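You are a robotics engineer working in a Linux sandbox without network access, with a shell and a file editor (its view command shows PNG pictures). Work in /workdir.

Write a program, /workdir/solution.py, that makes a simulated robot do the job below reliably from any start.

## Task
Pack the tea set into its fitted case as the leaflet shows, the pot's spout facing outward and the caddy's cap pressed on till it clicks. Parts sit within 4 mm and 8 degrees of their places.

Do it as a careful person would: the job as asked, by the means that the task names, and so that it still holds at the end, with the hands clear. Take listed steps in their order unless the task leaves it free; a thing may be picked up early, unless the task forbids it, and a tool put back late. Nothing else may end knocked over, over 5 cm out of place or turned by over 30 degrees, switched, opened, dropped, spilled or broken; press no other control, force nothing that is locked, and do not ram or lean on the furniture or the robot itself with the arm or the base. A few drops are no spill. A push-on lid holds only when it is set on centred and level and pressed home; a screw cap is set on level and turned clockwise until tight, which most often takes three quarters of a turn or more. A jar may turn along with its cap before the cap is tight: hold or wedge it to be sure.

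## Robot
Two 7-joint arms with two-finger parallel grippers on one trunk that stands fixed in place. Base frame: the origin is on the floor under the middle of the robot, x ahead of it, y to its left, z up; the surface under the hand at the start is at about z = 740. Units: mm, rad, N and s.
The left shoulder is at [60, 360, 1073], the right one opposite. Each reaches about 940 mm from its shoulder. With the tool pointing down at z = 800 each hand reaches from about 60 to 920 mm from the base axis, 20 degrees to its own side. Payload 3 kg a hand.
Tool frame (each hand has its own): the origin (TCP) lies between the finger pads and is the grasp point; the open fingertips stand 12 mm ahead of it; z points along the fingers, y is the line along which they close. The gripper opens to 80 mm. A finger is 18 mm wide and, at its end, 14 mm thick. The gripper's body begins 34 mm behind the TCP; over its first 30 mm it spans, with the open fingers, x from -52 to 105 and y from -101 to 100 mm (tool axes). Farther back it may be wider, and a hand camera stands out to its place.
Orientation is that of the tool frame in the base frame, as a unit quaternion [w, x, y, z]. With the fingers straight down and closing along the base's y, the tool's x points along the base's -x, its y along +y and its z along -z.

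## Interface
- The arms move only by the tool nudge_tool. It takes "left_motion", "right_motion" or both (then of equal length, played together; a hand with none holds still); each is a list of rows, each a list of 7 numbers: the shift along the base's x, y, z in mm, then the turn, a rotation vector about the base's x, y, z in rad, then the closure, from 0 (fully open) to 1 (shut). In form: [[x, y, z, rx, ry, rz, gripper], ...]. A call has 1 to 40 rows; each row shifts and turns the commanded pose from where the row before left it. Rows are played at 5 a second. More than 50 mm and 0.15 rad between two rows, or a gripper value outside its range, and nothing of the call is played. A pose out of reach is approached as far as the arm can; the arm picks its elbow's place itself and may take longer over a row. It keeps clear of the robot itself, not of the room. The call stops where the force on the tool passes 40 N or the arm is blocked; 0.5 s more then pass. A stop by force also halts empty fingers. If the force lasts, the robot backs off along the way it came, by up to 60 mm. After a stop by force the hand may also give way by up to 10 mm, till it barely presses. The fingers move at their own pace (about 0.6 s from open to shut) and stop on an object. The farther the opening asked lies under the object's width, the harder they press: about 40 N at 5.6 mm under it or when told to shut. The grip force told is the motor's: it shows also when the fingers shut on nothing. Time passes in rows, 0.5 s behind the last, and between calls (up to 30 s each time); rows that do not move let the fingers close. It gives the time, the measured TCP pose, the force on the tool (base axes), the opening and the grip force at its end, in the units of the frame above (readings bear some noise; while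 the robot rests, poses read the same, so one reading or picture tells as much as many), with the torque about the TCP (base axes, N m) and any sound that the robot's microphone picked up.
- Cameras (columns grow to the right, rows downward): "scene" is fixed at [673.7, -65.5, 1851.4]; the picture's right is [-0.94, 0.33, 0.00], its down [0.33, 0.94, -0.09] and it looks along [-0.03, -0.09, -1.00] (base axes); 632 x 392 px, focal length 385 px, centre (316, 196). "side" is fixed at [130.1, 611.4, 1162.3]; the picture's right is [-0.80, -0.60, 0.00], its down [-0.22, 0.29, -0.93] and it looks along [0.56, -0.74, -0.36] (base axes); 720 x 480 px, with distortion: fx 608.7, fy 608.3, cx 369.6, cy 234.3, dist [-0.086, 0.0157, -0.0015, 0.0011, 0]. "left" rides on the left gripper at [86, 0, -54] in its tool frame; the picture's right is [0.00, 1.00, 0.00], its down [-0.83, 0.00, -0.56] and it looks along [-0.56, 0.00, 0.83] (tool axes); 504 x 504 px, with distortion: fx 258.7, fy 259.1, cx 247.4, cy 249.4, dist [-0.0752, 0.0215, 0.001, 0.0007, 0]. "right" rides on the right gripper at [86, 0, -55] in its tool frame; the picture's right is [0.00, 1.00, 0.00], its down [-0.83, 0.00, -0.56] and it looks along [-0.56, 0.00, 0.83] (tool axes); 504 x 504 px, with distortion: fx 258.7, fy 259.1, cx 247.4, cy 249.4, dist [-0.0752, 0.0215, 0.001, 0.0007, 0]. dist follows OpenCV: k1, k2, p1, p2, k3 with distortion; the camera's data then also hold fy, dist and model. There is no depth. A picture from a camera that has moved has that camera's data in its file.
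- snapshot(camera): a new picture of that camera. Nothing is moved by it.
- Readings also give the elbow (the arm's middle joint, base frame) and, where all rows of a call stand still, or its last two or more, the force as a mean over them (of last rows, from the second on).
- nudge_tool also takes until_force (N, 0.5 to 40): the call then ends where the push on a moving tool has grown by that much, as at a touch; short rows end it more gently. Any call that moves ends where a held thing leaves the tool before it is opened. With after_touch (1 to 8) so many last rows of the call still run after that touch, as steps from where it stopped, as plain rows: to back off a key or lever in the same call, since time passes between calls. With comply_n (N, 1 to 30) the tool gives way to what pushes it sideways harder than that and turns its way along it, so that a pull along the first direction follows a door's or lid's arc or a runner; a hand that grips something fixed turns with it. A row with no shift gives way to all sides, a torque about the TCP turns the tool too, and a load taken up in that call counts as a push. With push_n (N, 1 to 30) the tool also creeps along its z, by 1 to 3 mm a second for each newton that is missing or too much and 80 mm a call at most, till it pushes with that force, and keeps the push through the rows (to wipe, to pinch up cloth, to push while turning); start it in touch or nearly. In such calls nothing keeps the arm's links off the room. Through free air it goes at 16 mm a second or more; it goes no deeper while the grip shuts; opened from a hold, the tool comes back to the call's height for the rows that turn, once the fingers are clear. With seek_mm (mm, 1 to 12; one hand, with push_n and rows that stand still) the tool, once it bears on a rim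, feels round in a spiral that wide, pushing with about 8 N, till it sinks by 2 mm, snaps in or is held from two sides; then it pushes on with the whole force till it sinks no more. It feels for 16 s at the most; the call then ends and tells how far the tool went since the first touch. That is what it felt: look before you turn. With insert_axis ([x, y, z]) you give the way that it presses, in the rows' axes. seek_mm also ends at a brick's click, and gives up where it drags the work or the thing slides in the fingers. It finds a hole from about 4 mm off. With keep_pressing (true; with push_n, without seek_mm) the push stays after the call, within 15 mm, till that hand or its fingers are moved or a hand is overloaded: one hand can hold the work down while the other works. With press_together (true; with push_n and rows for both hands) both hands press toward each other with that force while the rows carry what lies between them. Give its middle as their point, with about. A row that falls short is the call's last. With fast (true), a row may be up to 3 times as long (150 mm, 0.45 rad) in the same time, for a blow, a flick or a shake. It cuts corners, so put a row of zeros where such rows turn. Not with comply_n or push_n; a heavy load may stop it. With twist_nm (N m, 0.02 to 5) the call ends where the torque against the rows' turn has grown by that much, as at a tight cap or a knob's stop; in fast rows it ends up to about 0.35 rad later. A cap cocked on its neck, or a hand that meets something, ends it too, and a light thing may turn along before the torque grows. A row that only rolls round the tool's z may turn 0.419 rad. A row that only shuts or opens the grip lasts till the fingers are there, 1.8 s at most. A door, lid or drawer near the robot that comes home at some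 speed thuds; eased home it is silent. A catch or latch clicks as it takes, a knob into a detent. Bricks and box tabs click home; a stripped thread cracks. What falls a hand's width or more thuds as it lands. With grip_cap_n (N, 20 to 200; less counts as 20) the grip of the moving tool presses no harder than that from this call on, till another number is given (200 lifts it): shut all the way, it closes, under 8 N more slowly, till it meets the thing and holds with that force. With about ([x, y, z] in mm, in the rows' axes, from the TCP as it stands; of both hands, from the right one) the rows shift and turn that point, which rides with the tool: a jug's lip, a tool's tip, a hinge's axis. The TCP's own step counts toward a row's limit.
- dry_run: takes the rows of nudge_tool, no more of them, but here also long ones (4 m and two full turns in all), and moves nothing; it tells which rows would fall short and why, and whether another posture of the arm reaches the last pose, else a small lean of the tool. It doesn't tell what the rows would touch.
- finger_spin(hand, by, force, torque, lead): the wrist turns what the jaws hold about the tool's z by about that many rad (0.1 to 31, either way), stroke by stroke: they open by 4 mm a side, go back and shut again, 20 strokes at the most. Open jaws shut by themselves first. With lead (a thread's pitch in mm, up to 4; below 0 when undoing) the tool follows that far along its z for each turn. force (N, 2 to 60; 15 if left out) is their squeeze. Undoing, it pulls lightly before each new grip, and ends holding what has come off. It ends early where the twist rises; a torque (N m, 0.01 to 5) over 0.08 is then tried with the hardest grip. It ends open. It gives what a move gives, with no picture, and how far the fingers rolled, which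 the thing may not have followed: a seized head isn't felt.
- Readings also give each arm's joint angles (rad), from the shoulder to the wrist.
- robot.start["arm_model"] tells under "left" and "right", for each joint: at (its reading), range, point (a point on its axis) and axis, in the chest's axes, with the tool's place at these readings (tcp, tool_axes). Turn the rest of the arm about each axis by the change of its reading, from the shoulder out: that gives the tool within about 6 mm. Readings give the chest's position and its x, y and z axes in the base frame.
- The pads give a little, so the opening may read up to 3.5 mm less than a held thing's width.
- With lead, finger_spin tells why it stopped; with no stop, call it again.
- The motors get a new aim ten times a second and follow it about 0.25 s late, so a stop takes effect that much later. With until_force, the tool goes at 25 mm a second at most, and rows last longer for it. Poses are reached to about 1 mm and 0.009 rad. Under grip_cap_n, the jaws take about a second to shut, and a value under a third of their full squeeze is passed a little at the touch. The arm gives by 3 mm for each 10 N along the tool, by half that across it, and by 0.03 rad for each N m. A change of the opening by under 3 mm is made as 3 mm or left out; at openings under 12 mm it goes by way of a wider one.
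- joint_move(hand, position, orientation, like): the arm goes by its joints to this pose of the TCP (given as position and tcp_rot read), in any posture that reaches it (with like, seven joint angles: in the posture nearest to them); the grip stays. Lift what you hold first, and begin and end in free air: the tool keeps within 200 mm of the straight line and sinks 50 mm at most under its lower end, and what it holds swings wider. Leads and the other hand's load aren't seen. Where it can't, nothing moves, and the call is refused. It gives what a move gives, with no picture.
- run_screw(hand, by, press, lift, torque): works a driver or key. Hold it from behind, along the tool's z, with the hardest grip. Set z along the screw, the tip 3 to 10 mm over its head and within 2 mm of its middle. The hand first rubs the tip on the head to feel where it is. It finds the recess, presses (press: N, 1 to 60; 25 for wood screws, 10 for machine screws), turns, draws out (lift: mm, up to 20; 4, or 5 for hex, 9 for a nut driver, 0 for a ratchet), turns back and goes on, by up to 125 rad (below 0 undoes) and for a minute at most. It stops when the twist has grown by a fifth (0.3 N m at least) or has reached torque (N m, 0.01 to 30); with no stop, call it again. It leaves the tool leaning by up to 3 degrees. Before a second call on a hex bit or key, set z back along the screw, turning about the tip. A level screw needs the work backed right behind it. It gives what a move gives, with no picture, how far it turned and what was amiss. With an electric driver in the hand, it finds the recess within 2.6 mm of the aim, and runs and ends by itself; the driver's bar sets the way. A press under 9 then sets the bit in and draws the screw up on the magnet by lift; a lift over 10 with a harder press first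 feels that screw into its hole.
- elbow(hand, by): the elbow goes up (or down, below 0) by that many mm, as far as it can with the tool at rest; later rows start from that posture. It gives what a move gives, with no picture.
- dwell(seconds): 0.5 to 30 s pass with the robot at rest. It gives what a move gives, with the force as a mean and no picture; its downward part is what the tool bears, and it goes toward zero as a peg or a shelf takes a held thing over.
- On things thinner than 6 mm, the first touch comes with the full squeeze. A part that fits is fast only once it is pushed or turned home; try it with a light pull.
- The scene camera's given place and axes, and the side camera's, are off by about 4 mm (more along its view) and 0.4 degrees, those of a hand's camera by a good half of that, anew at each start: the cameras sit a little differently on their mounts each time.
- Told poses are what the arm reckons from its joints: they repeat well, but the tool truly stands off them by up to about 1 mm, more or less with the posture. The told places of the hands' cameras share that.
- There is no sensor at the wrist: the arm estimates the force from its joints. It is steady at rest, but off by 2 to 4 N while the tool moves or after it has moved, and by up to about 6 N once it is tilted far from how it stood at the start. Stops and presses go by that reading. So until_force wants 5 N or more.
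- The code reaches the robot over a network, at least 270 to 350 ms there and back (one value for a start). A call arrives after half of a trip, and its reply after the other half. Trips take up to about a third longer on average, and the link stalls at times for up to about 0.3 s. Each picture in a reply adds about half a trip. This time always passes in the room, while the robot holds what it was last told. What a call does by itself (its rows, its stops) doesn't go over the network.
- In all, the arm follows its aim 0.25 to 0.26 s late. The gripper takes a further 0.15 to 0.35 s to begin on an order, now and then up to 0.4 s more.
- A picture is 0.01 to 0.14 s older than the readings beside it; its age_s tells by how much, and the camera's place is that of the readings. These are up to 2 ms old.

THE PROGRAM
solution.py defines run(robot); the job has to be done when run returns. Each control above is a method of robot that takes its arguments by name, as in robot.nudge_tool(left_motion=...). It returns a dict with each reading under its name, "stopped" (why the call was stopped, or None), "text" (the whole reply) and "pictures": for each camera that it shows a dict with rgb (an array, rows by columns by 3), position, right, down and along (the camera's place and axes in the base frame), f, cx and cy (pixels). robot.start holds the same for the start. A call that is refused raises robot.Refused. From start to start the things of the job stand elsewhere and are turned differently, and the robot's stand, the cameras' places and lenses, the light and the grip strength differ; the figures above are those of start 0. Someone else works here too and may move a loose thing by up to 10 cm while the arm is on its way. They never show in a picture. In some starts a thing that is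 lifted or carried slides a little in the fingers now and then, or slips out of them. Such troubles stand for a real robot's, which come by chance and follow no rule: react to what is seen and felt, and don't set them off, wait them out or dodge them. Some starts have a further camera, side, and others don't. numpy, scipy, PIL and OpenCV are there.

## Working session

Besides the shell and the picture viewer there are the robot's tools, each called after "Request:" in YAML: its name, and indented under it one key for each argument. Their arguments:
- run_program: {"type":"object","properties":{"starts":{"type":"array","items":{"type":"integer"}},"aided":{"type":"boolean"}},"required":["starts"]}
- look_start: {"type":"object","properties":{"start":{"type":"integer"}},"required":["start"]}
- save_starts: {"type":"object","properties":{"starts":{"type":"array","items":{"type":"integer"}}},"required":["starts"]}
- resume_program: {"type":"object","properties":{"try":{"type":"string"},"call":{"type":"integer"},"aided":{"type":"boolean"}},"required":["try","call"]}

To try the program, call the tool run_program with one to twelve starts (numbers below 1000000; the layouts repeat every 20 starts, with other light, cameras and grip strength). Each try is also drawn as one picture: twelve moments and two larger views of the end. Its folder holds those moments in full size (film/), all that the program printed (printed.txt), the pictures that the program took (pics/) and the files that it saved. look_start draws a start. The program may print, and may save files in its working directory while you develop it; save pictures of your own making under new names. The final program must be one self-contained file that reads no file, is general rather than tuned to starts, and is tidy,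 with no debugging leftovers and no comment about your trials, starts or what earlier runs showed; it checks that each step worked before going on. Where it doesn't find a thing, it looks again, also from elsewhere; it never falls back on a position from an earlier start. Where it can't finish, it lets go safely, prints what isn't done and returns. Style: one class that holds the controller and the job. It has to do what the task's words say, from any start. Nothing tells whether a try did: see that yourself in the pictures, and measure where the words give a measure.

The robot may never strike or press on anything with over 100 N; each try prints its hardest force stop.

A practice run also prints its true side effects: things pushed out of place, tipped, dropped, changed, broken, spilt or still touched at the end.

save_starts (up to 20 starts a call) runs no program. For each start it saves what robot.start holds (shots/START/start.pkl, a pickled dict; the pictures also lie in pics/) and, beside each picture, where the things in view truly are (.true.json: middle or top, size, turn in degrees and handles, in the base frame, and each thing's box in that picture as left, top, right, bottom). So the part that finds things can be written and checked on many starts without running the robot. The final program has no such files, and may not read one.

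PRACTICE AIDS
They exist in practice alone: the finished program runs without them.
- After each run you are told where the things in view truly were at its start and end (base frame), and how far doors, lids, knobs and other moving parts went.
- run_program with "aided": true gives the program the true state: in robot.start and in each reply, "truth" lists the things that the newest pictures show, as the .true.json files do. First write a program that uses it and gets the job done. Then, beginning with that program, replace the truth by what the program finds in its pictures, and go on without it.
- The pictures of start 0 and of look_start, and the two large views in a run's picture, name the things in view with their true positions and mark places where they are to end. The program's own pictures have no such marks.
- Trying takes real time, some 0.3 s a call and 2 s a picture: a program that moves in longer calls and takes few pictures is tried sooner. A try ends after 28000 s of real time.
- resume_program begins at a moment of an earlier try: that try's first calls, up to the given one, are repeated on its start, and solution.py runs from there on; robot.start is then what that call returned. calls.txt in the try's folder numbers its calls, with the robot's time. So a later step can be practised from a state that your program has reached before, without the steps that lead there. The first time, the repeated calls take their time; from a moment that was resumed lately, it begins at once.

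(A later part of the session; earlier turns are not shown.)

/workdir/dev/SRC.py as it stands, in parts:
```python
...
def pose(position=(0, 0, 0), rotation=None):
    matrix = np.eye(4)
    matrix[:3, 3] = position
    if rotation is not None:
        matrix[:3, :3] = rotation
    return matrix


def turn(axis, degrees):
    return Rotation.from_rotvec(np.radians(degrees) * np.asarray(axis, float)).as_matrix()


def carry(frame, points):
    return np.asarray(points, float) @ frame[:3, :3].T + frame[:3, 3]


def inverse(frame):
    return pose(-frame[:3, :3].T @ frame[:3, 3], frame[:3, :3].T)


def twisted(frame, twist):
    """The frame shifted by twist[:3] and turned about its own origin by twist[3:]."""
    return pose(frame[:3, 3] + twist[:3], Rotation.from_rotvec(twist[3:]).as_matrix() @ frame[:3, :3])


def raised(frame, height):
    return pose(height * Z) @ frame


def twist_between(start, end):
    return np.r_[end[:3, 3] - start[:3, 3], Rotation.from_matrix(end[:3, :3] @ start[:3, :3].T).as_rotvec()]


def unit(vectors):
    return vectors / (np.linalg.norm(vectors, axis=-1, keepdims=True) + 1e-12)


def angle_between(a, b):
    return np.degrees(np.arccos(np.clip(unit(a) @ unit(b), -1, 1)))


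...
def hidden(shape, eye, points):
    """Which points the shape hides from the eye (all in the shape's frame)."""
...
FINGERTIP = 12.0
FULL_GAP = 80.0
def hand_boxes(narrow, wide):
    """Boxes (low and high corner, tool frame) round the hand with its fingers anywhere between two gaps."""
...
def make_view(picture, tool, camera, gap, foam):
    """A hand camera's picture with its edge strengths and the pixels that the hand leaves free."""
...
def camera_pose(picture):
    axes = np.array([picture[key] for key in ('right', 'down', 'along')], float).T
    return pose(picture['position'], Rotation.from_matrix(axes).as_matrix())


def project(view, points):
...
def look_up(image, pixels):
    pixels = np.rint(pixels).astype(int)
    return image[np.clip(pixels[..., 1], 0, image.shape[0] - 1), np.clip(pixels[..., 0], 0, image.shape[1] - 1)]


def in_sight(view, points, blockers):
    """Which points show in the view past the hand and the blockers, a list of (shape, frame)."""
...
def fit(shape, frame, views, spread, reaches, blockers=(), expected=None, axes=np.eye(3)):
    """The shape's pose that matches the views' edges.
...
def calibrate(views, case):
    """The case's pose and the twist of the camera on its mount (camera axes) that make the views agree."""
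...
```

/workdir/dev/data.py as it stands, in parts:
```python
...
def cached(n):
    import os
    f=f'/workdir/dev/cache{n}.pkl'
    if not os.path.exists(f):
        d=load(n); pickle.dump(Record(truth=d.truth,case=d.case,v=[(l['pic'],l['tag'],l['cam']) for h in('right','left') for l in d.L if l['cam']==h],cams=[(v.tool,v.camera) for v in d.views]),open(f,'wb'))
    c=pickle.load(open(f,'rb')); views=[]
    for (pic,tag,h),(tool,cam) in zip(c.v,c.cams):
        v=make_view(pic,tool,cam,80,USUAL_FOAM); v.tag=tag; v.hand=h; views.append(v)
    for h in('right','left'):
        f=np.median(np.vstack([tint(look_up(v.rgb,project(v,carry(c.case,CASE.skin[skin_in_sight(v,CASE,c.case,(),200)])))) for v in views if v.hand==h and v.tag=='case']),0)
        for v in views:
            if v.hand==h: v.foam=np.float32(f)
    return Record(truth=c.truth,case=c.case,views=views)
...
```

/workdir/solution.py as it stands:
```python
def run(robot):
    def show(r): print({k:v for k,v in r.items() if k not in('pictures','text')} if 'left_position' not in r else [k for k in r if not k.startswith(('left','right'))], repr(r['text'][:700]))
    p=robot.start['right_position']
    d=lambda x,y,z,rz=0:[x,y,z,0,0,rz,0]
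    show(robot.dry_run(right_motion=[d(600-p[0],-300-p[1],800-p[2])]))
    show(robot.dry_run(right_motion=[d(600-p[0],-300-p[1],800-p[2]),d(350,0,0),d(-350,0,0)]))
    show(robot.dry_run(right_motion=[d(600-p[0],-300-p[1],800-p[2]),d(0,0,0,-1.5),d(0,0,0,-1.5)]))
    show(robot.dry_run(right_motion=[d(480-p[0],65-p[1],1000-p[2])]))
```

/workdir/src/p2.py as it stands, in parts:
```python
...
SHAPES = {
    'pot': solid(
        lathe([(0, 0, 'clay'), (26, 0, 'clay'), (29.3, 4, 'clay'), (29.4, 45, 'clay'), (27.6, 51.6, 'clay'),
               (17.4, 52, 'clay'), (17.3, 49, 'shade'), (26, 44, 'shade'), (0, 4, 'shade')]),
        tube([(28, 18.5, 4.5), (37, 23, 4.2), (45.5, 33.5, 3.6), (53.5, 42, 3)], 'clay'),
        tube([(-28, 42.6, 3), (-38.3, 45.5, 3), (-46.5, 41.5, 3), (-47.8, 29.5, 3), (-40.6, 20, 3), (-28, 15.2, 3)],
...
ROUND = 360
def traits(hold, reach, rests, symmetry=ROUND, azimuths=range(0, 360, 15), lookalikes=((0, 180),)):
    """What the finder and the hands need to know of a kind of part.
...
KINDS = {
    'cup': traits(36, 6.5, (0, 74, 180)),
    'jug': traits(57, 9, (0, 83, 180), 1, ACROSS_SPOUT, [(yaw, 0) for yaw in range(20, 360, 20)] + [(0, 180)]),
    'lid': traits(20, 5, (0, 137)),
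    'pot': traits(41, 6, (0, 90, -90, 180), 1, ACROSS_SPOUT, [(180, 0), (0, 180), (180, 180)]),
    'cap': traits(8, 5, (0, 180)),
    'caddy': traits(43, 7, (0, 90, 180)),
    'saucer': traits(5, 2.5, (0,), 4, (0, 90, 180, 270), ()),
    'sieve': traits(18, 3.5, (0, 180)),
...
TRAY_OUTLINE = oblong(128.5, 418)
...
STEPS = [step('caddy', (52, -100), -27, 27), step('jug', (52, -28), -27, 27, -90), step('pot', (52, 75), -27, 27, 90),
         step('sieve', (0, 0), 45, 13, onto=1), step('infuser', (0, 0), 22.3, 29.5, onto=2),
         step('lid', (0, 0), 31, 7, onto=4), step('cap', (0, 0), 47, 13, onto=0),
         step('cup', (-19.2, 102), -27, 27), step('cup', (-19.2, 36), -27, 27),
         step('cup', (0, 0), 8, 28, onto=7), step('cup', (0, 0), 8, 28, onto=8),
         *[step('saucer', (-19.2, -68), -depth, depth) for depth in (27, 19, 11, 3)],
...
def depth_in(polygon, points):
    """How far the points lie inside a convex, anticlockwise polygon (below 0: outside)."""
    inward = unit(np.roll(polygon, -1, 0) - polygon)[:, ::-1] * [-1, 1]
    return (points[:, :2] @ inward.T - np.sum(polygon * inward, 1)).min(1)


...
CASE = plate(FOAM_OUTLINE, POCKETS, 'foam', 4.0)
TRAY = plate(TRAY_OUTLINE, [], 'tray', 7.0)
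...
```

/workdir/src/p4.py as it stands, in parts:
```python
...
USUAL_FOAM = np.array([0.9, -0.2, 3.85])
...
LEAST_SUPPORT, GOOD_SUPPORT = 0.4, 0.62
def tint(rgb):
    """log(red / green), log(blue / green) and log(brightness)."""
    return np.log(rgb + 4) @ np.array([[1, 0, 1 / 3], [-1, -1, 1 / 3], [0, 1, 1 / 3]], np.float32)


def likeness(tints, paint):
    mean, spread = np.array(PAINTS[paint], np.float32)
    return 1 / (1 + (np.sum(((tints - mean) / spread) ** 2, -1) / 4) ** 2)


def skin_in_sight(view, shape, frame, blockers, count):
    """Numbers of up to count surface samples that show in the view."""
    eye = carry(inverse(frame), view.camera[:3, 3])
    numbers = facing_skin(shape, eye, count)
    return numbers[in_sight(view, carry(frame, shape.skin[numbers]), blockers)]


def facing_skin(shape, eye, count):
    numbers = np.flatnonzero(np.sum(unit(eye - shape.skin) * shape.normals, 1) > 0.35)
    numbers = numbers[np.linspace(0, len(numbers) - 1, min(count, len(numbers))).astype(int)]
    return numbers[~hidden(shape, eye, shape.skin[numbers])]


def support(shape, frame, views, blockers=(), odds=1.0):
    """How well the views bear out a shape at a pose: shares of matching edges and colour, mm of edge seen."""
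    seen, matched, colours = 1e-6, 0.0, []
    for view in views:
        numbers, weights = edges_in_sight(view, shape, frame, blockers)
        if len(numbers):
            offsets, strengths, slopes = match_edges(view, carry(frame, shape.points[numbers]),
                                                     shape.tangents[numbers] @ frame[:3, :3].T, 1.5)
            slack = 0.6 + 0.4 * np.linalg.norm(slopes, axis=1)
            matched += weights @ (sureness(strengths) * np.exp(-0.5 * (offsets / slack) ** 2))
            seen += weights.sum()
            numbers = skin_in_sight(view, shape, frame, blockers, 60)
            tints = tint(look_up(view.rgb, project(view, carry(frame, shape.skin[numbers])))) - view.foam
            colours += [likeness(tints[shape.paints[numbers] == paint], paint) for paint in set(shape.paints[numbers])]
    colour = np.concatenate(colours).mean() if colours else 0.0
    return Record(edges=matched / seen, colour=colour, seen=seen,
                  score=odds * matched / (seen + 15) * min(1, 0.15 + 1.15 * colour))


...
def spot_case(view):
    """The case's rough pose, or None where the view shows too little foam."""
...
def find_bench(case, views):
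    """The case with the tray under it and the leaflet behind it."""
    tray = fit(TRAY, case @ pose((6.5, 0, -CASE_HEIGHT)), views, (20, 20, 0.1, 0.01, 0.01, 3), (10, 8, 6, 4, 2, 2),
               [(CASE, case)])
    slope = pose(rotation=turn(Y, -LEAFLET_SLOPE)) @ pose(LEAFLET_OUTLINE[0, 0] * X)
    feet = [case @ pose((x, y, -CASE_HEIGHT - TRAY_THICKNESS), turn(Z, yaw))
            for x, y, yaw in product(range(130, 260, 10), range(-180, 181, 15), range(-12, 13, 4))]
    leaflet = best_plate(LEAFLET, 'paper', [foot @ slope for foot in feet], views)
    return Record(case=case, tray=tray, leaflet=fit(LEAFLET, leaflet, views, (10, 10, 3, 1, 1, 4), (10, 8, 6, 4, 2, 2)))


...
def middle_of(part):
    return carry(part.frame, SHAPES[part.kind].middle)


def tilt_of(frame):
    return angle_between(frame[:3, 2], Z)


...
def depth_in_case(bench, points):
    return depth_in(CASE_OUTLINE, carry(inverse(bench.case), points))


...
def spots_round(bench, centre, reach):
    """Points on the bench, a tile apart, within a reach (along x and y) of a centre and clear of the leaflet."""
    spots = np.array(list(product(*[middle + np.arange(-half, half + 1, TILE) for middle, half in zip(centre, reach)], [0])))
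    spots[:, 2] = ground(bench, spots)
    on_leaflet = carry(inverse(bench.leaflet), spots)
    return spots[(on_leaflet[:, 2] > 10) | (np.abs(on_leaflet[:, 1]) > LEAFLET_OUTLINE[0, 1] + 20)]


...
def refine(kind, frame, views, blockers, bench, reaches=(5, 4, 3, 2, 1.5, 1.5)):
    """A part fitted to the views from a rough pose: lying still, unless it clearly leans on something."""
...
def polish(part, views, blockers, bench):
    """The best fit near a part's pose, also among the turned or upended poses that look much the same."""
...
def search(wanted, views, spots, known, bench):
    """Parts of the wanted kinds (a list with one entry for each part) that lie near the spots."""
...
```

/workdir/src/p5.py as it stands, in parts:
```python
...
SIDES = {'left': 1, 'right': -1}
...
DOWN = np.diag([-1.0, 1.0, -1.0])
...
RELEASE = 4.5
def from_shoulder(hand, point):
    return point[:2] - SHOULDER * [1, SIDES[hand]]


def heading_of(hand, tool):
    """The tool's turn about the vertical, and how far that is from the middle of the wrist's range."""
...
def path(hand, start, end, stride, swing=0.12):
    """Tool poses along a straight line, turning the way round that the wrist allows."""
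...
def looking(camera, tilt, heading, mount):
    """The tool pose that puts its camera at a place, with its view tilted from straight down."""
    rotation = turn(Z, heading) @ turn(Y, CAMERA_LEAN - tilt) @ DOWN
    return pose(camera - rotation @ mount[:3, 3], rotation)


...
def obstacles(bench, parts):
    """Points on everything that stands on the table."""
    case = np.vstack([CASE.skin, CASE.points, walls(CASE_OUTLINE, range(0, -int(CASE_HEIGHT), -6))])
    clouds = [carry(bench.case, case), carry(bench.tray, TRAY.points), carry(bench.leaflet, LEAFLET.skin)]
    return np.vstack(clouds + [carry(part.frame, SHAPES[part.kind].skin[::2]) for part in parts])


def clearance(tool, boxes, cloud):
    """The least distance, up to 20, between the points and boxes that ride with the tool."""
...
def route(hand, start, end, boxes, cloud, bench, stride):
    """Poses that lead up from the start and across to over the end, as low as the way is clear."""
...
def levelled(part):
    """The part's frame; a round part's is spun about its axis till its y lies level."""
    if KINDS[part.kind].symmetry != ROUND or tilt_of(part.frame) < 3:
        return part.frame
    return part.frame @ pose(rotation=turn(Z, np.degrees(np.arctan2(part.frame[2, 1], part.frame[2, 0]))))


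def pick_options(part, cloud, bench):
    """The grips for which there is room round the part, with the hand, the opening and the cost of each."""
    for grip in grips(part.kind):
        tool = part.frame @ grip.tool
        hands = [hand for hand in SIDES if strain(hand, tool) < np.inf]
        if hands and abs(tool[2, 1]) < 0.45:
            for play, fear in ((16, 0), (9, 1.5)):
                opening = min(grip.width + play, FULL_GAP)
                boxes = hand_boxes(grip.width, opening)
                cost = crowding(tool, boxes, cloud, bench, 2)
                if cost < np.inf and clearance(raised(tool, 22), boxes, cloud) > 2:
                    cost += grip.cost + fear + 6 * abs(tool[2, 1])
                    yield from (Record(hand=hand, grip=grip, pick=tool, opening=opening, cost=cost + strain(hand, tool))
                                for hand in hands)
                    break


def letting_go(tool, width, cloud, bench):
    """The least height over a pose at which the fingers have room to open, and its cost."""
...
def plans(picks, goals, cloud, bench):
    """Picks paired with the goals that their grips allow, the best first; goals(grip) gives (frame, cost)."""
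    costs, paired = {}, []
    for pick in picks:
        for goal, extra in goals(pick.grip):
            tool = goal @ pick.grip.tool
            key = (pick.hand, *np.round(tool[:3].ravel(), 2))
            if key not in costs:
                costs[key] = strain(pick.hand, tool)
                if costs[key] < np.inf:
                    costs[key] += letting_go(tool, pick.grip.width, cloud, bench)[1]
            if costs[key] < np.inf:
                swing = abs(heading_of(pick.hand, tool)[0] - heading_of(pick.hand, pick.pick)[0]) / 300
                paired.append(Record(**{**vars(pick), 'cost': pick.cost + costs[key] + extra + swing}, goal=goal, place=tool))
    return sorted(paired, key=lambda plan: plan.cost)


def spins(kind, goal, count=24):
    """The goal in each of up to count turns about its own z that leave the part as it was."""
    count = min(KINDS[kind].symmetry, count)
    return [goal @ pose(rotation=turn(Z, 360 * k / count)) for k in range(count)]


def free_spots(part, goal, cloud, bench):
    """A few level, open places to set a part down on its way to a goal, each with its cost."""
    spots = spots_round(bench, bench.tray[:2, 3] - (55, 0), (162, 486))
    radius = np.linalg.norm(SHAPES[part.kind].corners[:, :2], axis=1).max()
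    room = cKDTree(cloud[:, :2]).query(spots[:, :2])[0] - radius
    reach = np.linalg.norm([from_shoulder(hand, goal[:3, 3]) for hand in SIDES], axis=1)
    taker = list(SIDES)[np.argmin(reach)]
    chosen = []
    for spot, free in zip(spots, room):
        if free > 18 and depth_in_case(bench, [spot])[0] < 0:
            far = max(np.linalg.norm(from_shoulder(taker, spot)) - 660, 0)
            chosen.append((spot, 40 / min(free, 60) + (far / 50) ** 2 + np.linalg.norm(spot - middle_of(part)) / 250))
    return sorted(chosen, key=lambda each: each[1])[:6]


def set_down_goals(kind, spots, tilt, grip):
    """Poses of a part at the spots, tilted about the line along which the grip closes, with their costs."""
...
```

```bash
cd /workdir; python3 - <<'E'
p='/workdir/src/p5.py'; s=open(p).read()
s=s.replace("carry(bench.case, case), carry(bench.tray, TRAY.points), carry(bench.leaflet","carry(bench.case, case), carry(bench.leaflet")
s=s.replace("""        if free > 18 and depth_in_case(bench, [spot])[0] < 0:""","""        level = abs(depth_in(TRAY_OUTLINE, carry(inverse(bench.tray), [spot]))[0]) > radius + 5
        if free > 18 and level and depth_in_case(bench, [spot])[0] < 0:""")
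open(p,'w').write(s)
p='/workdir/src/p4.py'; s=open(p).read()
s=s.replace("(20, 20, 0.1, 0.01, 0.01, 3)","(20, 20, 0.001, 1e-4, 1e-4, 3)")
open(p,'w').write(s)
p='/workdir/src/p2.py'; s=open(p).read()
s=s.replace("traits(5, 2.5, (0,), 4","traits(5, 2, (0,), 4")
open(p,'w').write(s)
E
cat > src/p6.py <<'E'
# ---------------------------------------------------------------- the job

# Camera places (offset from the case's top for the left hand, tilt, heading) for the first looks at the case.
CASE_LOOKS = [((-60, 0, 230), 15, 0), ((-150, 0, 170), 40, 0), ((-30, 110, 180), 30, -80), ((-70, -90, 180), 30, 45)]
# Camera offsets (x, y) for the left hand's half of the table, and others for looking again.
SURVEYS = [[(-10, 230), (-10, 430), (-110, 430), (-110, 230), (-210, 230), (-210, 430)],
           [(-260, 80), (-120, 80), (20, 140), (40, 330), (30, 520), (-150, 560), (-160, 330), (-290, 330)]]
LOOKOUTS = [((450, -60, 1140), 0), ((430, -220, 1170), 20), ((380, 60, 1200), 0)]
SURVEY_HEIGHT = 235.0
PARKING = np.array([400.0, 440.0, 1080.0])
TOUCH = 7.0
SQUEEZE = 40.0
CAP_PRESS = 32.0
ATTEMPTS = 9


class TeaSetPacker:
    """Moves the two hands, keeps track of where everything is and packs the parts one by one."""

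    def __init__(self, robot):
        self.robot, self.reading = robot, robot.start
        self.aim = {hand: self.tool(hand) for hand in SIDES}
        self.opening = dict.fromkeys(SIDES, FULL_GAP)
        self.mount = {hand: inverse(self.tool(hand)) @ camera_pose(robot.start['pictures'][hand]) for hand in SIDES}
        self.mount_error = {hand: pose() for hand in SIDES}
        self.foam = dict.fromkeys(SIDES, USUAL_FOAM)
        self.bench, self.loose, self.packed, self.load = None, [], [], None

    # -- moving

    def tool(self, hand):
        w, x, y, z = self.reading[f'{hand}_tcp_rot']
        return pose(self.reading[f'{hand}_position'], Rotation.from_quat([x, y, z, w]).as_matrix())

    def gap(self, hand):
        return self.reading[f'{hand}_finger_gap']

    def rows(self, hand, poses):
        closure = float(np.clip(1 - self.opening[hand] / FULL_GAP, 0, 1))
        return [[*twist_between(a, b).tolist(), closure] for a, b in zip([self.aim[hand]] + poses, poses)]

    def play(self, hand, poses, **options):
        """Moves the hand through the poses and tells whether it got to the last one unhindered."""
        for first in range(0, len(poses), 40):
            stretch, start = poses[first:first + 40], self.aim[hand]
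            self.reading = self.robot.nudge_tool(**{f'{hand}_motion': self.rows(hand, stretch)}, **options)
            self.aim[hand] = stretch[-1]
            miss = twist_between(self.tool(hand), stretch[-1])
            if self.reading['stopped'] or np.linalg.norm(miss[:3]) > 5 or np.linalg.norm(miss[3:]) > 0.04:
                line = [tool for a, b in zip([start] + stretch, stretch) for tool in [a] + path(hand, a, b, 0.5)]
                nearest = min(line, key=lambda tool: np.linalg.norm(twist_between(tool, self.tool(hand)) * [1, 1, 1, 99, 99, 99]))
                on_line = 'until_force' in options and np.linalg.norm(twist_between(nearest, self.tool(hand))) < 2.5
                self.aim[hand] = nearest if on_line else self.tool(hand)
                return False
        return True

    def slide(self, hand, target, stride, **options):
        """Moves the hand in a straight line and lets it settle."""
        return self.play(hand, path(hand, self.aim[hand], target, stride) + [target] * 2, **options)

    def feel(self, hand, target, stride=4):
        """Moves the hand slowly in a straight line and tells whether it got there without a touch."""
        return self.slide(hand, target, stride, until_force=TOUCH)

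    def boxes(self, hand):
        """Boxes round the hand and what it holds."""
        boxes = hand_boxes(*sorted([self.gap(hand), self.opening[hand] or self.gap(hand)]))
        if self.load and self.load.hand == hand:
            corners = carry(self.load.grip, SHAPES[self.load.kind].corners)
            boxes = np.concatenate([boxes, [[corners.min(0), corners.max(0)]]])
        return boxes

    def travel(self, hand, target):
        """Moves the hand over everything to the target; near the table it comes down by feel."""
        poses = [self.aim[hand]]
        if self.bench:
            poses = route(hand, self.aim[hand], target, self.boxes(hand), self.cloud(), self.bench, 30 if self.load else 45)
        low = self.bench is not None and target[2, 3] < min(poses[-1][2, 3] - 1, self.bench.case[2, 3] + 100)
        if low:
            arrived = self.play(hand, poses + poses[-1:]) and self.feel(hand, target, 5)
        else:
            arrived = self.play(hand, poses + path(hand, poses[-1], target, 30) + [target] * 2)
        self.check_load()
        if not arrived:
            raise RuntimeError(f'the {hand} hand was held up on its way')

    def reaches(self, hand, targets):
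        poses = []
        for target in targets:
            poses += path(hand, (poses or [self.aim[hand]])[-1], target, 400, 1.0)
        return 'fall short' not in self.robot.dry_run(**{f'{hand}_motion': self.rows(hand, poses)})['text']

    def set_fingers(self, hand, opening):
        self.opening[hand] = opening
        self.play(hand, [self.aim[hand]], grip_cap_n=SQUEEZE)

    def park(self, hand):
        parking = pose(PARKING * [1, SIDES[hand], 1], DOWN)
        if np.linalg.norm(twist_between(self.aim[hand], parking)) > 3:
            self.travel(hand, parking)

    def take_over(self, hand):
        """Gets the other hand out of this one's way."""
        self.park(next(other for other in SIDES if other != hand))

    # -- looking

    def view_of(self, hand, picture):
        camera = camera_pose(picture)
        return make_view(picture, camera @ inverse(self.mount[hand]), camera @ self.mount_error[hand], self.gap(hand),
                         self.foam[hand])

    def picture(self, hand):
        return self.robot.snapshot(camera=hand)['pictures'][hand]

    def look(self, hand):
        return self.view_of(hand, self.picture(hand))

    def pictures_from(self, hand, stations):
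        """Pictures from those of the (camera place, tilt, heading) that the hand can reach."""
        self.take_over(hand)
        for camera, tilt, heading in stations:
            tool = looking(np.array(camera, float), tilt, heading, self.mount[hand])
            clear = not self.bench or clearance(tool, self.boxes(hand), self.cloud()) > 15
            if clear and self.reaches(hand, [tool]):
                self.travel(hand, tool)
                yield self.picture(hand)

    def cloud(self, without=None):
        return obstacles(self.bench, [part for part in self.packed + self.loose if part is not without])

    def blockers(self, without=None):
        others = [part for part in self.packed + self.loose if part is not without]
        return [(SHAPES[part.kind], part.frame) for part in others] + [(CASE, self.bench.case)]

    def find_case(self):
        for picture in self.pictures_from('right', [(camera, 22, heading) for camera, heading in LOOKOUTS]):
            view = self.view_of('right', picture)
            case = spot_case(view)
            if case is not None and support(CASE, case, [view]).edges > 0.45:
                return case, view
        raise RuntimeError('the case was not found')

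    def calibrate_on(self, hand, case):
        """Learns how the hand's camera sits and how it shows the foam; gives the case's pose and the views."""
        side = SIDES[hand]
        pictures = list(self.pictures_from(hand, [(case[:3, 3] + np.array(offset) * [1, side, 1], tilt, heading * side)
                                                  for offset, tilt, heading in CASE_LOOKS]))
        views = [self.view_of(hand, picture) for picture in pictures]
        case, self.mount_error[hand] = calibrate(views, case)
        if len(views) < 2 or support(CASE, case, views).edges < 0.45:
            raise RuntimeError(f'the {hand} camera does not show the case')
        self.foam[hand] = np.median(np.vstack([tints_of(view, CASE, case, (), 200)[0] + view.foam for view in views]), 0)
        return case, [self.view_of(hand, picture) for picture in pictures]

    def survey(self, hand, offsets):
        stations = [(self.bench.case[:3, 3] + (x, y * SIDES[hand], SURVEY_HEIGHT), 23, 0) for x, y in offsets]
        return [self.view_of(hand, picture) for picture in self.pictures_from(hand, stations)]

    def missing(self):
        kinds = [step.kind for step in STEPS[len(self.packed):]]
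        for part in self.loose + ([self.load] if self.load else []):
            kinds.remove(part.kind)
        return kinds

    def search_table(self, views):
        spots = spots_round(self.bench, self.bench.tray[:2, 3] - (35, 0), (306, 612))
        self.loose += search(self.missing(), views, spots, self.packed + self.loose, self.bench)

    def take_stock(self):
        """Finds the case, the tray, the leaflet and the parts."""
        case, lookout = self.find_case()
        views = []
        for hand in ('right', 'left'):
            case, close = self.calibrate_on(hand, case)
            self.bench = self.bench or find_bench(case, close + [lookout])
            views += self.survey(hand, SURVEYS[0])
        self.bench = find_bench(case, close + views + [lookout])
        self.search_table(views)

    def find_missing(self, near=None):
        """Looks for the parts whose places are not known: near a point first, then all over the table."""
        if near is not None and self.missing():
            hand = min(SIDES, key=lambda side: np.linalg.norm(from_shoulder(side, near)))
            top = np.r_[near[:2], self.bench.case[2, 3] + SURVEY_HEIGHT]
            stations = [(top + (x, y, 0), 20, 0) for x, y in ((-150, 0), (-60, 75), (-60, -75))]
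            views = [self.view_of(hand, picture) for picture in self.pictures_from(hand, stations)]
            if views:
                self.track_case(views)
                found = search(self.missing(), views, spots_round(self.bench, near[:2], (162, 162)),
                               self.packed + self.loose, self.bench)
                self.loose += [part for part in found if part.support.score > 0.48]
        for offsets in SURVEYS:
            if self.missing():
                self.search_table([view for hand in SIDES for view in self.survey(hand, offsets)])

    def track_case(self, views):
        """Brings the case's pose, and with it those of the packed parts, up to date."""
        old = self.bench.case
        blockers = self.blockers()[:-1]
        if self.load:
            blockers.append((SHAPES[self.load.kind], views[0].tool @ self.load.grip))
        for reaches in ((5, 4, 2, 1.5), (30, 24, 18, 12, 8, 6, 4, 2, 1.5)):
            case = fit(CASE, old, views, (reaches[0], reaches[0], 1, 0.1, 0.1, reaches[0] / 2), reaches, blockers)
            seen = support(CASE, case, views, blockers)
            if seen.seen < 150:
                return False
            if seen.edges > 0.45:
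                self.move_case(case)
                return True
        return False

    def move_case(self, case):
        for part in self.packed:
            part.frame = case @ inverse(self.bench.case) @ part.frame
        self.bench.case = case

    def lose(self, part, trouble):
        """Forgets where a part is, looks for it anew and gives up the present attempt."""
        self.loose = [other for other in self.loose if other is not part]
        self.last_seen = middle_of(part)
        raise RuntimeError(f'the {part.kind} {trouble}')

    def study(self, part, views, thoroughly=False):
        """Brings a loose part's pose up to date, and makes sure that the newest view shows it there."""
        blockers = self.blockers(part)
        fitted = refine(part.kind, part.frame, views, blockers, self.bench)
        if thoroughly:
            fitted = polish(fitted, views, blockers, self.bench)
        seen = support(SHAPES[part.kind], fitted.frame, views[-1:], blockers)
        if seen.score < 0.33:
            self.lose(part, 'is not where it was')
        part.frame = fitted.frame

    def check_neighbours(self, part, view):
        for other in self.loose:
            if other is not part and np.linalg.norm(middle_of(other) - middle_of(part)) < 200:
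                blockers = self.blockers(other)
                if support(SHAPES[other.kind], other.frame, [view], blockers).seen > 4 * SHAPES[other.kind].radius:
                    if refine(other.kind, other.frame, [view], blockers, self.bench).support.score < 0.25:
                        self.lose(other, 'is not where it was')

    # -- picking up

    def goal(self):
        """Where the next part belongs."""
        step = STEPS[len(self.packed)]
        if step.onto is None:
            return self.bench.case @ step.frame
        below = self.packed[step.onto].frame
        return pose(carry(below, step.frame[:3, 3]), self.bench.case[:3, :3])

    def plans_for(self, part):
        """Ways to take the part to its place or, failing that, to stand it on a free spot."""
        part.frame = levelled(part)
        cloud, goal = self.cloud(part), self.goal()
        picks = sorted(pick_options(part, cloud, self.bench), key=lambda pick: pick.cost)
        straight = [pick for pick in picks if abs(pick.grip.pitch) <= 20]
        found = plans(straight, lambda grip: [(each, 0) for each in spins(part.kind, goal)], cloud, self.bench)
        spots = free_spots(part, goal, cloud, self.bench)
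        for tilt in KINDS[part.kind].rests:
            if not found and 0 <= tilt < tilt_of(part.frame) + 10:
                found = plans(picks[:16], lambda grip: set_down_goals(part.kind, spots, tilt, grip), cloud, self.bench)
                for plan in found:
                    plan.cost, plan.direct = plan.cost + 8 + tilt / 10, False
        for plan in found:
            plan.part = part
        return found

    def choose(self, parts, hands=tuple(SIDES)):
        """The best plan that an arm can carry out, for any of the parts."""
        options = [plan for part in parts for plan in self.plans_for(part) if plan.hand in hands]
        for plan in sorted(options, key=lambda each: each.cost)[:60:2]:
            self.take_over(plan.hand)
            if self.reaches(plan.hand, [raised(plan.pick, 90), plan.pick, raised(plan.pick, 90),
                                        raised(plan.place, 80), plan.place]):
                return plan
        raise RuntimeError(f'no way was found to move the {STEPS[len(self.packed)].kind}')

    def pick_up(self, plan):
        """Looks closely at the plan's part, takes it and gives the plan that was followed."""
        hand, part = plan.hand, plan.part
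        self.opening[hand] = FULL_GAP
        self.travel(hand, raised(plan.pick, 100))
        views = [self.look(hand)]
        self.check_neighbours(part, views[0])
        self.study(part, views, thoroughly=True)
        plan = self.choose([part], [hand])
        self.opening[hand] = plan.opening
        top = carry(part.frame, SHAPES[part.kind].corners)[:, 2].max()
        self.travel(hand, raised(plan.pick, max(top + 2 * FINGERTIP - plan.pick[2, 3], 30)))
        views.append(self.look(hand))
        self.study(part, views)
        target = part.frame @ plan.grip.tool
        self.feel(hand, raised(target, self.aim[hand][2, 3] - target[2, 3]))
        if not self.feel(hand, target, 3) and self.tool(hand)[2, 3] > target[2, 3] + 2:
            self.lose(part, 'could not be reached round')
        view = self.look(hand)
        self.study(part, [view])
        grip = inverse(view.tool) @ part.frame
        if np.linalg.norm(carry(grip, plan.grip.tool[:3, 3])) > 5:
            raise RuntimeError(f'the {part.kind} has shifted between the fingers')
        self.set_fingers(hand, 0)
        self.play(hand, [self.aim[hand]] * 2)
        if not -5 < self.gap(hand) - plan.grip.width < 2.5:
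            self.set_fingers(hand, plan.opening)
            self.lose(part, 'was not gripped')
        self.loose = [other for other in self.loose if other is not part]
        self.load = Record(kind=part.kind, hand=hand, grip=squared(grip, plan.grip.tool), gap=self.gap(hand))
        self.slide(hand, raised(self.aim[hand], 24), 8)
        self.check_load()
        return plan

    def check_load(self):
        """Gives up the present attempt if the part has left the fingers."""
        load = self.load
        if load and self.gap(load.hand) < 0.6 * load.gap:
            self.load = None
            self.lose(Record(kind=load.kind, frame=self.tool(load.hand) @ load.grip), 'slipped out of the fingers')

    def track_load(self, view):
        """Brings the held part's pose in the hand up to date."""
        load, shape = self.load, SHAPES[self.load.kind]

        def fitted(twist, spread):
            start = view.tool @ twisted(pose(), twist) @ load.grip
            frame = fit(shape, start, [view], spread, (7, 5, 3, 2, 1.5, 1.5), axes=view.tool[:3, :3])
            return support(shape, frame, [view]).edges, frame

        score, frame = fitted(np.zeros(6), (1.5, 0.3, 0.4, 0.2, 0.4, 1))
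        for x, z, pitch in product((0, -5, 5), (0, 5), (0, -0.2, 0.2)):
            other = fitted(np.array([x, 0, z, 0, pitch, 0]), (5, 0.5, 4, 1, 8, 3))
            if other[0] > score + 0.06:
                score, frame = other
            if score > GOOD_SUPPORT:
                break
        if score < 0.3:
            raise RuntimeError(f'the {load.kind} does not sit in the fingers as it should')
        load.grip = inverse(view.tool) @ frame

    # -- putting down

    def tool_for(self, goal):
        """The tool pose nearest to the present one that brings the held part to the goal."""
        tools = [each @ inverse(self.load.grip) for each in spins(self.load.kind, goal, ROUND)]
        return max(tools, key=lambda tool: np.sum(tool[:3, :3] * self.aim[self.load.hand][:3, :3]))

    def let_go(self, play):
        """Opens the fingers a little, lifts the hand off the part and gives the part."""
        load, hand = self.load, self.load.hand
        part = Record(kind=load.kind, frame=self.tool(hand) @ load.grip)
        self.set_fingers(hand, max(self.gap(hand) + play, 13))
        self.load = None
        self.play(hand, [self.aim[hand]])
        self.feel(hand, raised(self.aim[hand], 32), 5)
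        return part

    def set_down(self, goal, place):
        """Stands the held part on a free spot."""
        hand = self.load.hand
        self.travel(hand, raised(place, 20))
        self.track_load(self.look(hand))
        target = self.tool_for(goal)
        self.feel(hand, raised(target, 10))
        self.feel(hand, raised(target, -3), 1.5)
        self.loose.append(self.let_go(12))

    def line_up(self, height):
        """Brings the held part to a height over its place, by sight; gives the tool pose that seats it."""
        hand = self.load.hand
        for _ in range(5):
            view = self.look(hand)
            self.track_load(view)
            if not self.track_case([view]):
                raise RuntimeError('the case is not where it was')
            seat = self.tool_for(self.goal())
            error = twist_between(view.tool, raised(seat, height))
            if np.linalg.norm(error[:2]) < 0.7 and abs(error[2]) < 3 and np.linalg.norm(error[3:]) < 0.015:
                break
            self.feel(hand, twisted(self.aim[hand], error), 3)
        return twisted(self.aim[hand], twist_between(view.tool, seat))

    def insert(self, plan):
        """Lowers the held part into its place and lets go of it."""
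        hand, step = plan.hand, STEPS[len(self.packed)]
        self.travel(hand, raised(plan.place, step.depth + 14))
        for shift in ((0, 0), (0, 0), (1, 0), (-1, 0), (0, 1), (0, -1)):
            seat = pose((*shift, 0)) @ self.line_up(step.depth + 4)
            drop, cost = letting_go(self.tool_for(self.goal()), self.load.gap + 1, self.cloud(), self.bench)
            if cost == np.inf:
                raise RuntimeError(f'the {step.kind} has slid too far to be put in')
            self.feel(hand, raised(seat, step.depth + 1.5), 1.5)
            self.feel(hand, raised(seat, drop or -4), 2)
            self.check_load()
            left = self.tool(hand)[2, 3] - seat[2, 3]
            if left < drop + 2.5 or step.kind == 'cap' and left < step.depth - 4:
                break
            self.slide(hand, raised(seat, step.depth + 4), 6)
        else:
            raise RuntimeError(f'the {step.kind} does not go into its place')
        if step.kind == 'cap':
            self.press_home(hand, seat)
        return self.let_go(RELEASE)

    def press_home(self, hand, seat):
        self.slide(hand, raised(seat, -12), 1, until_force=CAP_PRESS)
        self.clicked = 'click' in self.reading['text'].lower()

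    def accept(self, hand, part):
        """Counts a part that was let go as packed if it is seen to sit in its place."""
        self.loose.append(part)
        self.opening[hand] = FULL_GAP
        self.slide(hand, raised(self.aim[hand], 45), 15)
        view = self.look(hand)
        self.track_case([view])
        shape, goal, blockers = SHAPES[part.kind], self.goal(), self.blockers(part)
        goal = max(spins(part.kind, goal, ROUND), key=lambda each: np.sum(each[:3, :3] * part.frame[:3, :3]))
        part.frame = fit(shape, goal, [view], (2, 2, 2, 2, 2, 4), (5, 4, 3, 2, 1.5, 1.5), blockers)
        error = twist_between(raised(goal, shape.middle[2]), part.frame @ pose(shape.middle[2] * Z))
        if support(shape, part.frame, [view], blockers).edges < 0.35:
            self.lose(part, 'is not seen in its place')
        if np.linalg.norm(error[:3]) > 3.5 or np.degrees(np.linalg.norm(error[3:])) > 7:
            raise RuntimeError(f'the {part.kind} does not sit right')
        self.packed.append(self.loose.pop())

    # -- the job

    def free_the_hands(self):
        """Stands a part that is still held on a free spot."""
        if self.load:
            load, hand = self.load, self.load.hand
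            self.slide(hand, raised(self.aim[hand], 30), 8)
            self.check_load()
            part = Record(kind=load.kind, frame=self.tool(hand) @ load.grip)
            cloud, tool = self.cloud(), inverse(load.grip)
            spots = free_spots(part, self.goal(), cloud, self.bench)
            held = Record(hand=hand, pick=self.aim[hand], cost=0, grip=Record(tool=tool, width=load.gap, azimuth=0))
            for plan in plans([held], lambda grip: set_down_goals(load.kind, spots, 0, grip), cloud, self.bench):
                if self.reaches(hand, [raised(plan.place, 80), plan.place]):
                    return self.set_down(plan.goal, plan.place)

    def pack_next(self):
        """One attempt at the next step of the leaflet."""
        kind = STEPS[len(self.packed)].kind
        self.free_the_hands()
        if self.last_seen is not None or kind in self.missing():
            near, self.last_seen = self.last_seen, None
            self.find_missing(near)
        plan = self.pick_up(self.choose([part for part in self.loose if part.kind == kind]))
        if plan.direct:
            self.accept(plan.hand, self.insert(plan))
        else:
            self.set_down(plan.goal, plan.place)

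    def run(self):
        self.last_seen = None
        self.take_stock()
        attempts = 0
        while len(self.packed) < len(STEPS) and attempts < ATTEMPTS:
            count = len(self.packed)
            try:
                self.pack_next()
            except RuntimeError as trouble:
                print(f'Trying again: {trouble}.')
            attempts = attempts + 1 if len(self.packed) == count else 0
        self.free_the_hands()
        for hand in SIDES:
            self.park(hand)
        left = [step.kind for step in STEPS[len(self.packed):]]
        print(f'Not packed: {", ".join(left)}.' if left else 'The tea set is packed.')


def run(robot):
    TeaSetPacker(robot).run()
E
python3 - <<'E'
p='/workdir/src/p5.py'; s=open(p).read()
s=s.replace("goal=goal, place=tool))","goal=goal, place=tool, direct=True))")
s=s.replace("def pick_options(",'''def squared(grip, planned):
    """A part's pose in the hand after the pads have centred it and turned it square to themselves."""
    across = grip[:3, :3] @ planned[:3, 1]
    rotation = turn(unit(np.cross(across, Y)), angle_between(across, Y)) @ grip[:3, :3]
    return pose(carry(grip, planned[:3, 3]) * [1, 0, 1] - rotation @ planned[:3, 3], rotation)


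def pick_options(''')
open(p,'w').write(s)
p='/workdir/src/p4.py'; s=open(p).read()
a=s.index("def skin_in_sight("); b=s.index("def support(")
s=s[:a]+'''def facing_skin(shape, eye, count):
    """Numbers of up to count surface samples that face the eye (in the shape's frame)."""
    numbers = np.flatnonzero(np.sum(unit(eye - shape.skin) * shape.normals, 1) > 0.35)
    numbers = numbers[np.linspace(0, len(numbers) - 1, min(count, len(numbers))).astype(int)]
    return numbers[~hidden(shape, eye, shape.skin[numbers])]


def tints_of(view, shape, frame, blockers, count):
    """The tints that the view shows at surface samples of the shape, and the paints of these."""
    numbers = facing_skin(shape, carry(inverse(frame), view.camera[:3, 3]), count)
    numbers = numbers[in_sight(view, carry(frame, shape.skin[numbers]), blockers)]
    return tint(look_up(view.rgb, project(view, carry(frame, shape.skin[numbers])))) - view.foam, shape.paints[numbers]


'''+s[b:]
a=s.index("            numbers = skin_in_sight("); b=s.index("    colour = np.concatenate")
s=s[:a]+'''            tints, paints = tints_of(view, shape, frame, blockers, 60)
            colours += [likeness(tints[paints == paint], paint) for paint in set(paints)]
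'''+s[b:]
open(p,'w').write(s)
p='/workdir/dev/data.py'; s=open(p).read()
s=s.replace("tint(look_up(v.rgb,project(v,carry(c.case,CASE.skin[skin_in_sight(v,CASE,c.case,(),200)]))))","tints_of(v,CASE,c.case,(),200)[0]+v.foam")
open(p,'w').write(s)
E
cat > src/dev.py <<'E'


# ==== dev only
import pickle, time, traceback, builtins, sys
np.set_printoptions(precision=1, suppress=True, linewidth=200)
LOG = open('log.txt', 'w'); SHOTS = []; STATE = Record(me=None, truth=None, calls=0)
def note(*a): builtins.print('%6.1f' % (STATE.me.reading['time_s'] if STATE.me else 0), *a, file=LOG, flush=True)
def print(*a): note('PRINT', *a); builtins.print(*a)
def tw(t): return t * [1, 1, 1, 57.3, 57.3, 57.3]
def pf(f): return '%s t%.1f y%.0f' % (f[:3, 3], tilt_of(f), np.degrees(np.arctan2(f[1, 0], f[0, 0])))
class Spy:
    def __init__(s, r): s.r = r; s.start = r.start
    def __getattr__(s, name):
        def call(**k):
            out = getattr(s.r, name)(**k); STATE.calls += 1
            if out.get('truth'): STATE.truth = out['truth']
            if name == 'dry_run' and 'short' in out['text']: note('   dry', out['text'][:150])
            if name in ('nudge_tool', 'dwell'):
                h = 'left' if 'left_motion' in k else 'right'
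                extra = [l for l in out['text'].split('\n') if l and not l.startswith(('left_', 'right_', 'chest', 'time_s', 'truth')) and 'joints allow' not in l and 'stops so far' not in l]
                if out['stopped'] or extra: note('   stop', STATE.calls, h, out['stopped'], out[h + '_position'], out[h + '_wrist_force'], 'gap', out[h + '_finger_gap'], [e[:160] for e in extra if str(out['stopped'])[:20] not in e])
            return out
        return call
def truth_of(kind, frame):
    if not STATE.truth: return ''
    m = carry(frame, SHAPES[kind].middle * Z); T = [t for t in STATE.truth if t['name'].endswith(kind)]
    if not T: return ''
    t = min(T, key=lambda t: np.linalg.norm(m - t['centre'])); return '| truth d%s t%s y%s' % (m - t['centre'], t['tilt'], t['yaw'])
def wrap(name, after=None, before=None):
    f = getattr(TeaSetPacker, name)
    def g(self, *a, **k):
        STATE.me = self
        if before: before(self, *a)
        r = f(self, *a, **k)
        if after: after(self, r, *a)
        return r
    setattr(TeaSetPacker, name, g)
def keep(self, v, hand, pic):
    SHOTS.append(dict(pic={**pic, 'rgb': cv2.imencode('.png', pic['rgb'])[1]}, tool=v.tool, camera=v.camera, gap=self.gap(hand), foam=v.foam, t=self.reading['time_s'], hand=hand, call=STATE.calls,
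        parts=[(p.kind, p.frame) for p in self.packed + self.loose], load=self.load and (self.load.kind, self.load.grip), bench=self.bench and dict(vars(self.bench)), packed=len(self.packed), truth=STATE.truth))
    v.n = len(SHOTS) - 1
wrap('view_of', keep)
wrap('search_table', lambda s, r, v: note('found', ' '.join('%s%.2f' % (p.kind[:3], p.support.score) for p in s.loose if hasattr(p, 'support')), 'missing', s.missing()))
wrap('find_missing', lambda s, r, n: note('refound', [(p.kind, pf(p.frame), round(float(p.support.score), 2), truth_of(p.kind, p.frame)) for p in s.loose[-1:] if hasattr(p, 'support')], s.missing()))
wrap('choose', lambda s, p, *a: note('plan', len(s.packed), p.part.kind, p.hand, 'direct' if p.direct else 'RELAY %s' % p.goal[:3, 3], 'c%.1f' % p.cost, 'pitch', p.grip.pitch, 'deep', p.grip.deeper, 'open %.0f' % p.opening, 'head %.0f %.0f' % (heading_of(p.hand, p.pick)[0], heading_of(p.hand, p.place)[0]), 'call', STATE.calls))
wrap('study', lambda s, r, p, v: note('  study #%d' % v[-1].n, pf(p.frame), 's%.2f' % support(SHAPES[p.kind], p.frame, v[-1:], s.blockers(p)).score, truth_of(p.kind, p.frame)))
def b_load(s, v): STATE.grip = s.load.grip
wrap('track_load', lambda s, r, v: note('  load #%d' % v.n, tw(twist_between(STATE.grip, s.load.grip)), 'e%.2f' % support(SHAPES[s.load.kind], v.tool @ s.load.grip, [v]).edges, 'gap', s.gap(s.load.hand), 'err', tw(twist_between(v.tool, s.tool_for(s.goal())))), b_load)
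def b_case(s, v): STATE.case = s.bench.case
wrap('track_case', lambda s, r, v: note('  case #%d' % v[0].n, r, tw(twist_between(STATE.case, s.bench.case))), b_case)
wrap('let_go', None, lambda s, p: note('  release', tw(twist_between(s.tool_for(s.goal()), s.tool(s.load.hand))), s.reading[s.load.hand + '_wrist_force'], 'call', STATE.calls))
wrap('accept', lambda s, r, h, p: note('PACKED', len(s.packed), p.kind, pf(inverse(s.bench.case) @ p.frame), truth_of(p.kind, p.frame), 'cpu %.0f' % time.process_time()))
def run(robot):
    try:
        TeaSetPacker(Spy(robot)).run()
    except BaseException:
        note(traceback.format_exc()); raise
    finally:
        pickle.dump(SHOTS, open('shots.pkl', 'wb'))
E
cat > build.sh <<'E'
#!/bin/sh
cd /workdir; cat src/p[1-6].py > solution.py
[ "$1" = dev ] && cat src/dev.py >> solution.py
python3 -c "import solution" && rm -f log.txt; wc -l solution.py
E
chmod +x build.sh; ./build.sh dev
```

```text
1559 solution.py
```

Request:
run_program:
  starts: [11,3]
  aided: true

```text
start 11: the program ran to its end; ended at 1302 s after 653 calls; force stops 0; side effects: none; picture: runs/008_start11/film.png
truly, at the start (base frame, mm): small clay pot middle [685.0, 184.0, 775.0], turned 75.0 degrees; steel infuser middle [699.0, 303.0, 768.0], turned 175.0 degrees; clay pot lid middle [578.0, 150.0, 761.0], turned -90.0 degrees; pale green serving jug middle [679.0, -243.0, 778.0], turned -77.0 degrees; bamboo sieve middle [585.0, -425.0, 760.0], turned -90.0 degrees; blue tea caddy middle [670.0, -425.0, 779.0], turned -90.0 degrees; pale green tasting cup middle [575.0, 240.0, 767.0], turned -90.0 degrees; pale green tasting cup middle [613.0, 342.0, 767.0], turned -5.0 degrees; pale green tasting cup middle [580.0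, -255.0, 767.0], turned -90.0 degrees; pale green tasting cup middle [585.0, -340.0, 767.0], turned -90.0 degrees; square bamboo saucer middle [495.0, 155.0, 753.0], turned -96.0 degrees; square bamboo saucer middle [490.0, 240.0, 753.0], turned -92.0 degrees; square bamboo saucer middle [521.0, 324.0, 753.0], turned 127.0 degrees; square bamboo saucer middle [495.0, -255.0, 753.0], turned -84.0 degrees; bamboo tongs middle [515.0, -381.0, 756.0], turned -90.0 degrees; bamboo pot brush middle [472.0, -380.0, 756.0], turned -90.0 degrees
truly, at the end (base frame, mm): small clay pot middle [626.0, 24.0, 785.0], turned -91.0 degrees; steel infuser middle [626.0, 25.0, 800.0], turned 149.0 degrees; clay pot lid middle [627.0, 25.0, 824.0], turned -91.0 degrees; pale green serving jug middle [625.0, -77.0, 788.0], turned -91.0 degrees; bamboo sieve middle [624.0, -77.0, 815.0], turned -87.0 degrees; blue tea caddy middle [626.0, -150.0, 789.0], turned -88.0 degrees; pale green tasting cup middle [554.0, 52.0, 777.0], turned -89.0 degrees; pale green tasting cup middle [555.0, -14.0, 787.0], turned -9.0 degrees; pale green tasting cup middle [555.0, -14.0, 777.0], turned -81.0 degrees; pale green tasting cup middle [553.0, 51.0, 787.0], turned -91.0 degrees; square bamboo saucer middle [554.0, -119.0, 771.0], turned -180.0 degrees; square bamboo saucer middle [554.0, -118.0, 787.0], turned -90.0 degrees; square bamboo saucer middle [554.0, -118.0, 779.0], turned -180.0 degrees; square bamboo saucer middle [554.0, -118.0, 763.0], turned -179.0 degrees; bamboo tongs middle [498.0, 18.0, 782.0], turned -91.0 degrees; bamboo pot brush middle [498.0, -119.0, 782.0], turned -90.0 degrees
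Trying again: the saucer has slid too far to be put in.
Trying again: the saucer has slid too far to be put in.
Trying again: the saucer has slid too far to be put in.
Trying again: the saucer has slid too far to be put in.
Trying again: the brush slipped out of the fingers.
The tea set is packed.

start 3: the program ran to its end; ended at 1071 s after 517 calls; force stops 0; side effects: none; picture: runs/008_start3/film.png
truly, at the start (base frame, mm): small clay pot middle [660.0, 195.0, 775.0], turned -82.0 degrees; steel infuser middle [670.0, 325.0, 768.0], turned -90.0 degrees; clay pot lid middle [578.0, 150.0, 761.0], turned -90.0 degrees; pale green serving jug middle [665.0, -255.0, 778.0], turned -90.0 degrees; bamboo sieve middle [652.0, -446.0, 760.0], turned -92.0 degrees; blue tea caddy middle [468.0, -379.0, 779.0], turned -103.0 degrees; pale green tasting cup middle [575.0, 240.0, 767.0], turned -90.0 degrees; pale green tasting cup middle [612.0, 339.0, 767.0], turned 92.0 degrees; pale green tasting cup middle [580.0, -255.0, 767.0], turned -90.0 degrees; pale green tasting cup middle [585.0, -340.0, 767.0], turned -90.0 degrees; square bamboo saucer middle [495.0, 155.0, 753.0], turned -96.0 degrees; square bamboo saucer middle [490.0, 240.0, 753.0], turned -92.0 degrees; square bamboo saucer middle [341.0, 346.0, 744.0], turned 78.0 degrees; square bamboo saucer middle [495.0, -255.0, 753.0], turned -84.0 degrees; bamboo tongs middle [520.0, -527.0, 747.0], turned -15.0 degrees; bamboo pot brush middle [531.0, -380.0, 756.0], turned -93.0 degrees
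truly, at the end (base frame, mm): small clay pot middle [626.0, 24.0, 785.0], turned -91.0 degrees; steel infuser middle [625.0, 25.0, 800.0], turned -134.0 degrees; clay pot lid middle [625.0, 24.0, 824.0], turned -92.0 degrees; pale green serving jug middle [626.0, -79.0, 788.0], turned -94.0 degrees; bamboo sieve middle [626.0, -78.0, 815.0], turned -96.0 degrees; blue tea caddy middle [626.0, -150.0, 789.0], turned -106.0 degrees; pale green tasting cup middle [554.0, 52.0, 787.0], turned -93.0 degrees; pale green tasting cup middle [554.0, 52.0, 777.0], turned 87.0 degrees; pale green tasting cup middle [554.0, -14.0, 777.0], turned -88.0 degrees; pale green tasting cup middle [553.0, -13.0, 787.0], turned -97.0 degrees; square bamboo saucer middle [555.0, -118.0, 779.0], turned -180.0 degrees; square bamboo saucer middle [554.0, -118.0, 771.0], turned 180.0 degrees; square bamboo saucer middle [341.0, 346.0, 744.0], turned 78.0 degrees; square bamboo saucer middle [554.0, -118.0, 763.0], turned 180.0 degrees; bamboo tongs middle [520.0, -527.0, 747.0], turned -15.0 degrees; bamboo pot brush middle [531.0, -380.0, 756.0], turned -93.0 degrees
Trying again: no way was found to move the saucer.
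Trying again: no way was found to move the saucer.
Trying again: the right hand was held up on its way.
Trying again: the saucer slipped out of the fingers.
Trying again: no way was found to move the saucer.
Trying again: the right hand was held up on its way.
Trying again: no way was found to move the saucer.
Trying again: the right hand was held up on its way.
Trying again: no way was found to move the saucer.
Trying again: the right hand was held up on its way.
Not packed: saucer, saucer, tongs, brush.
```

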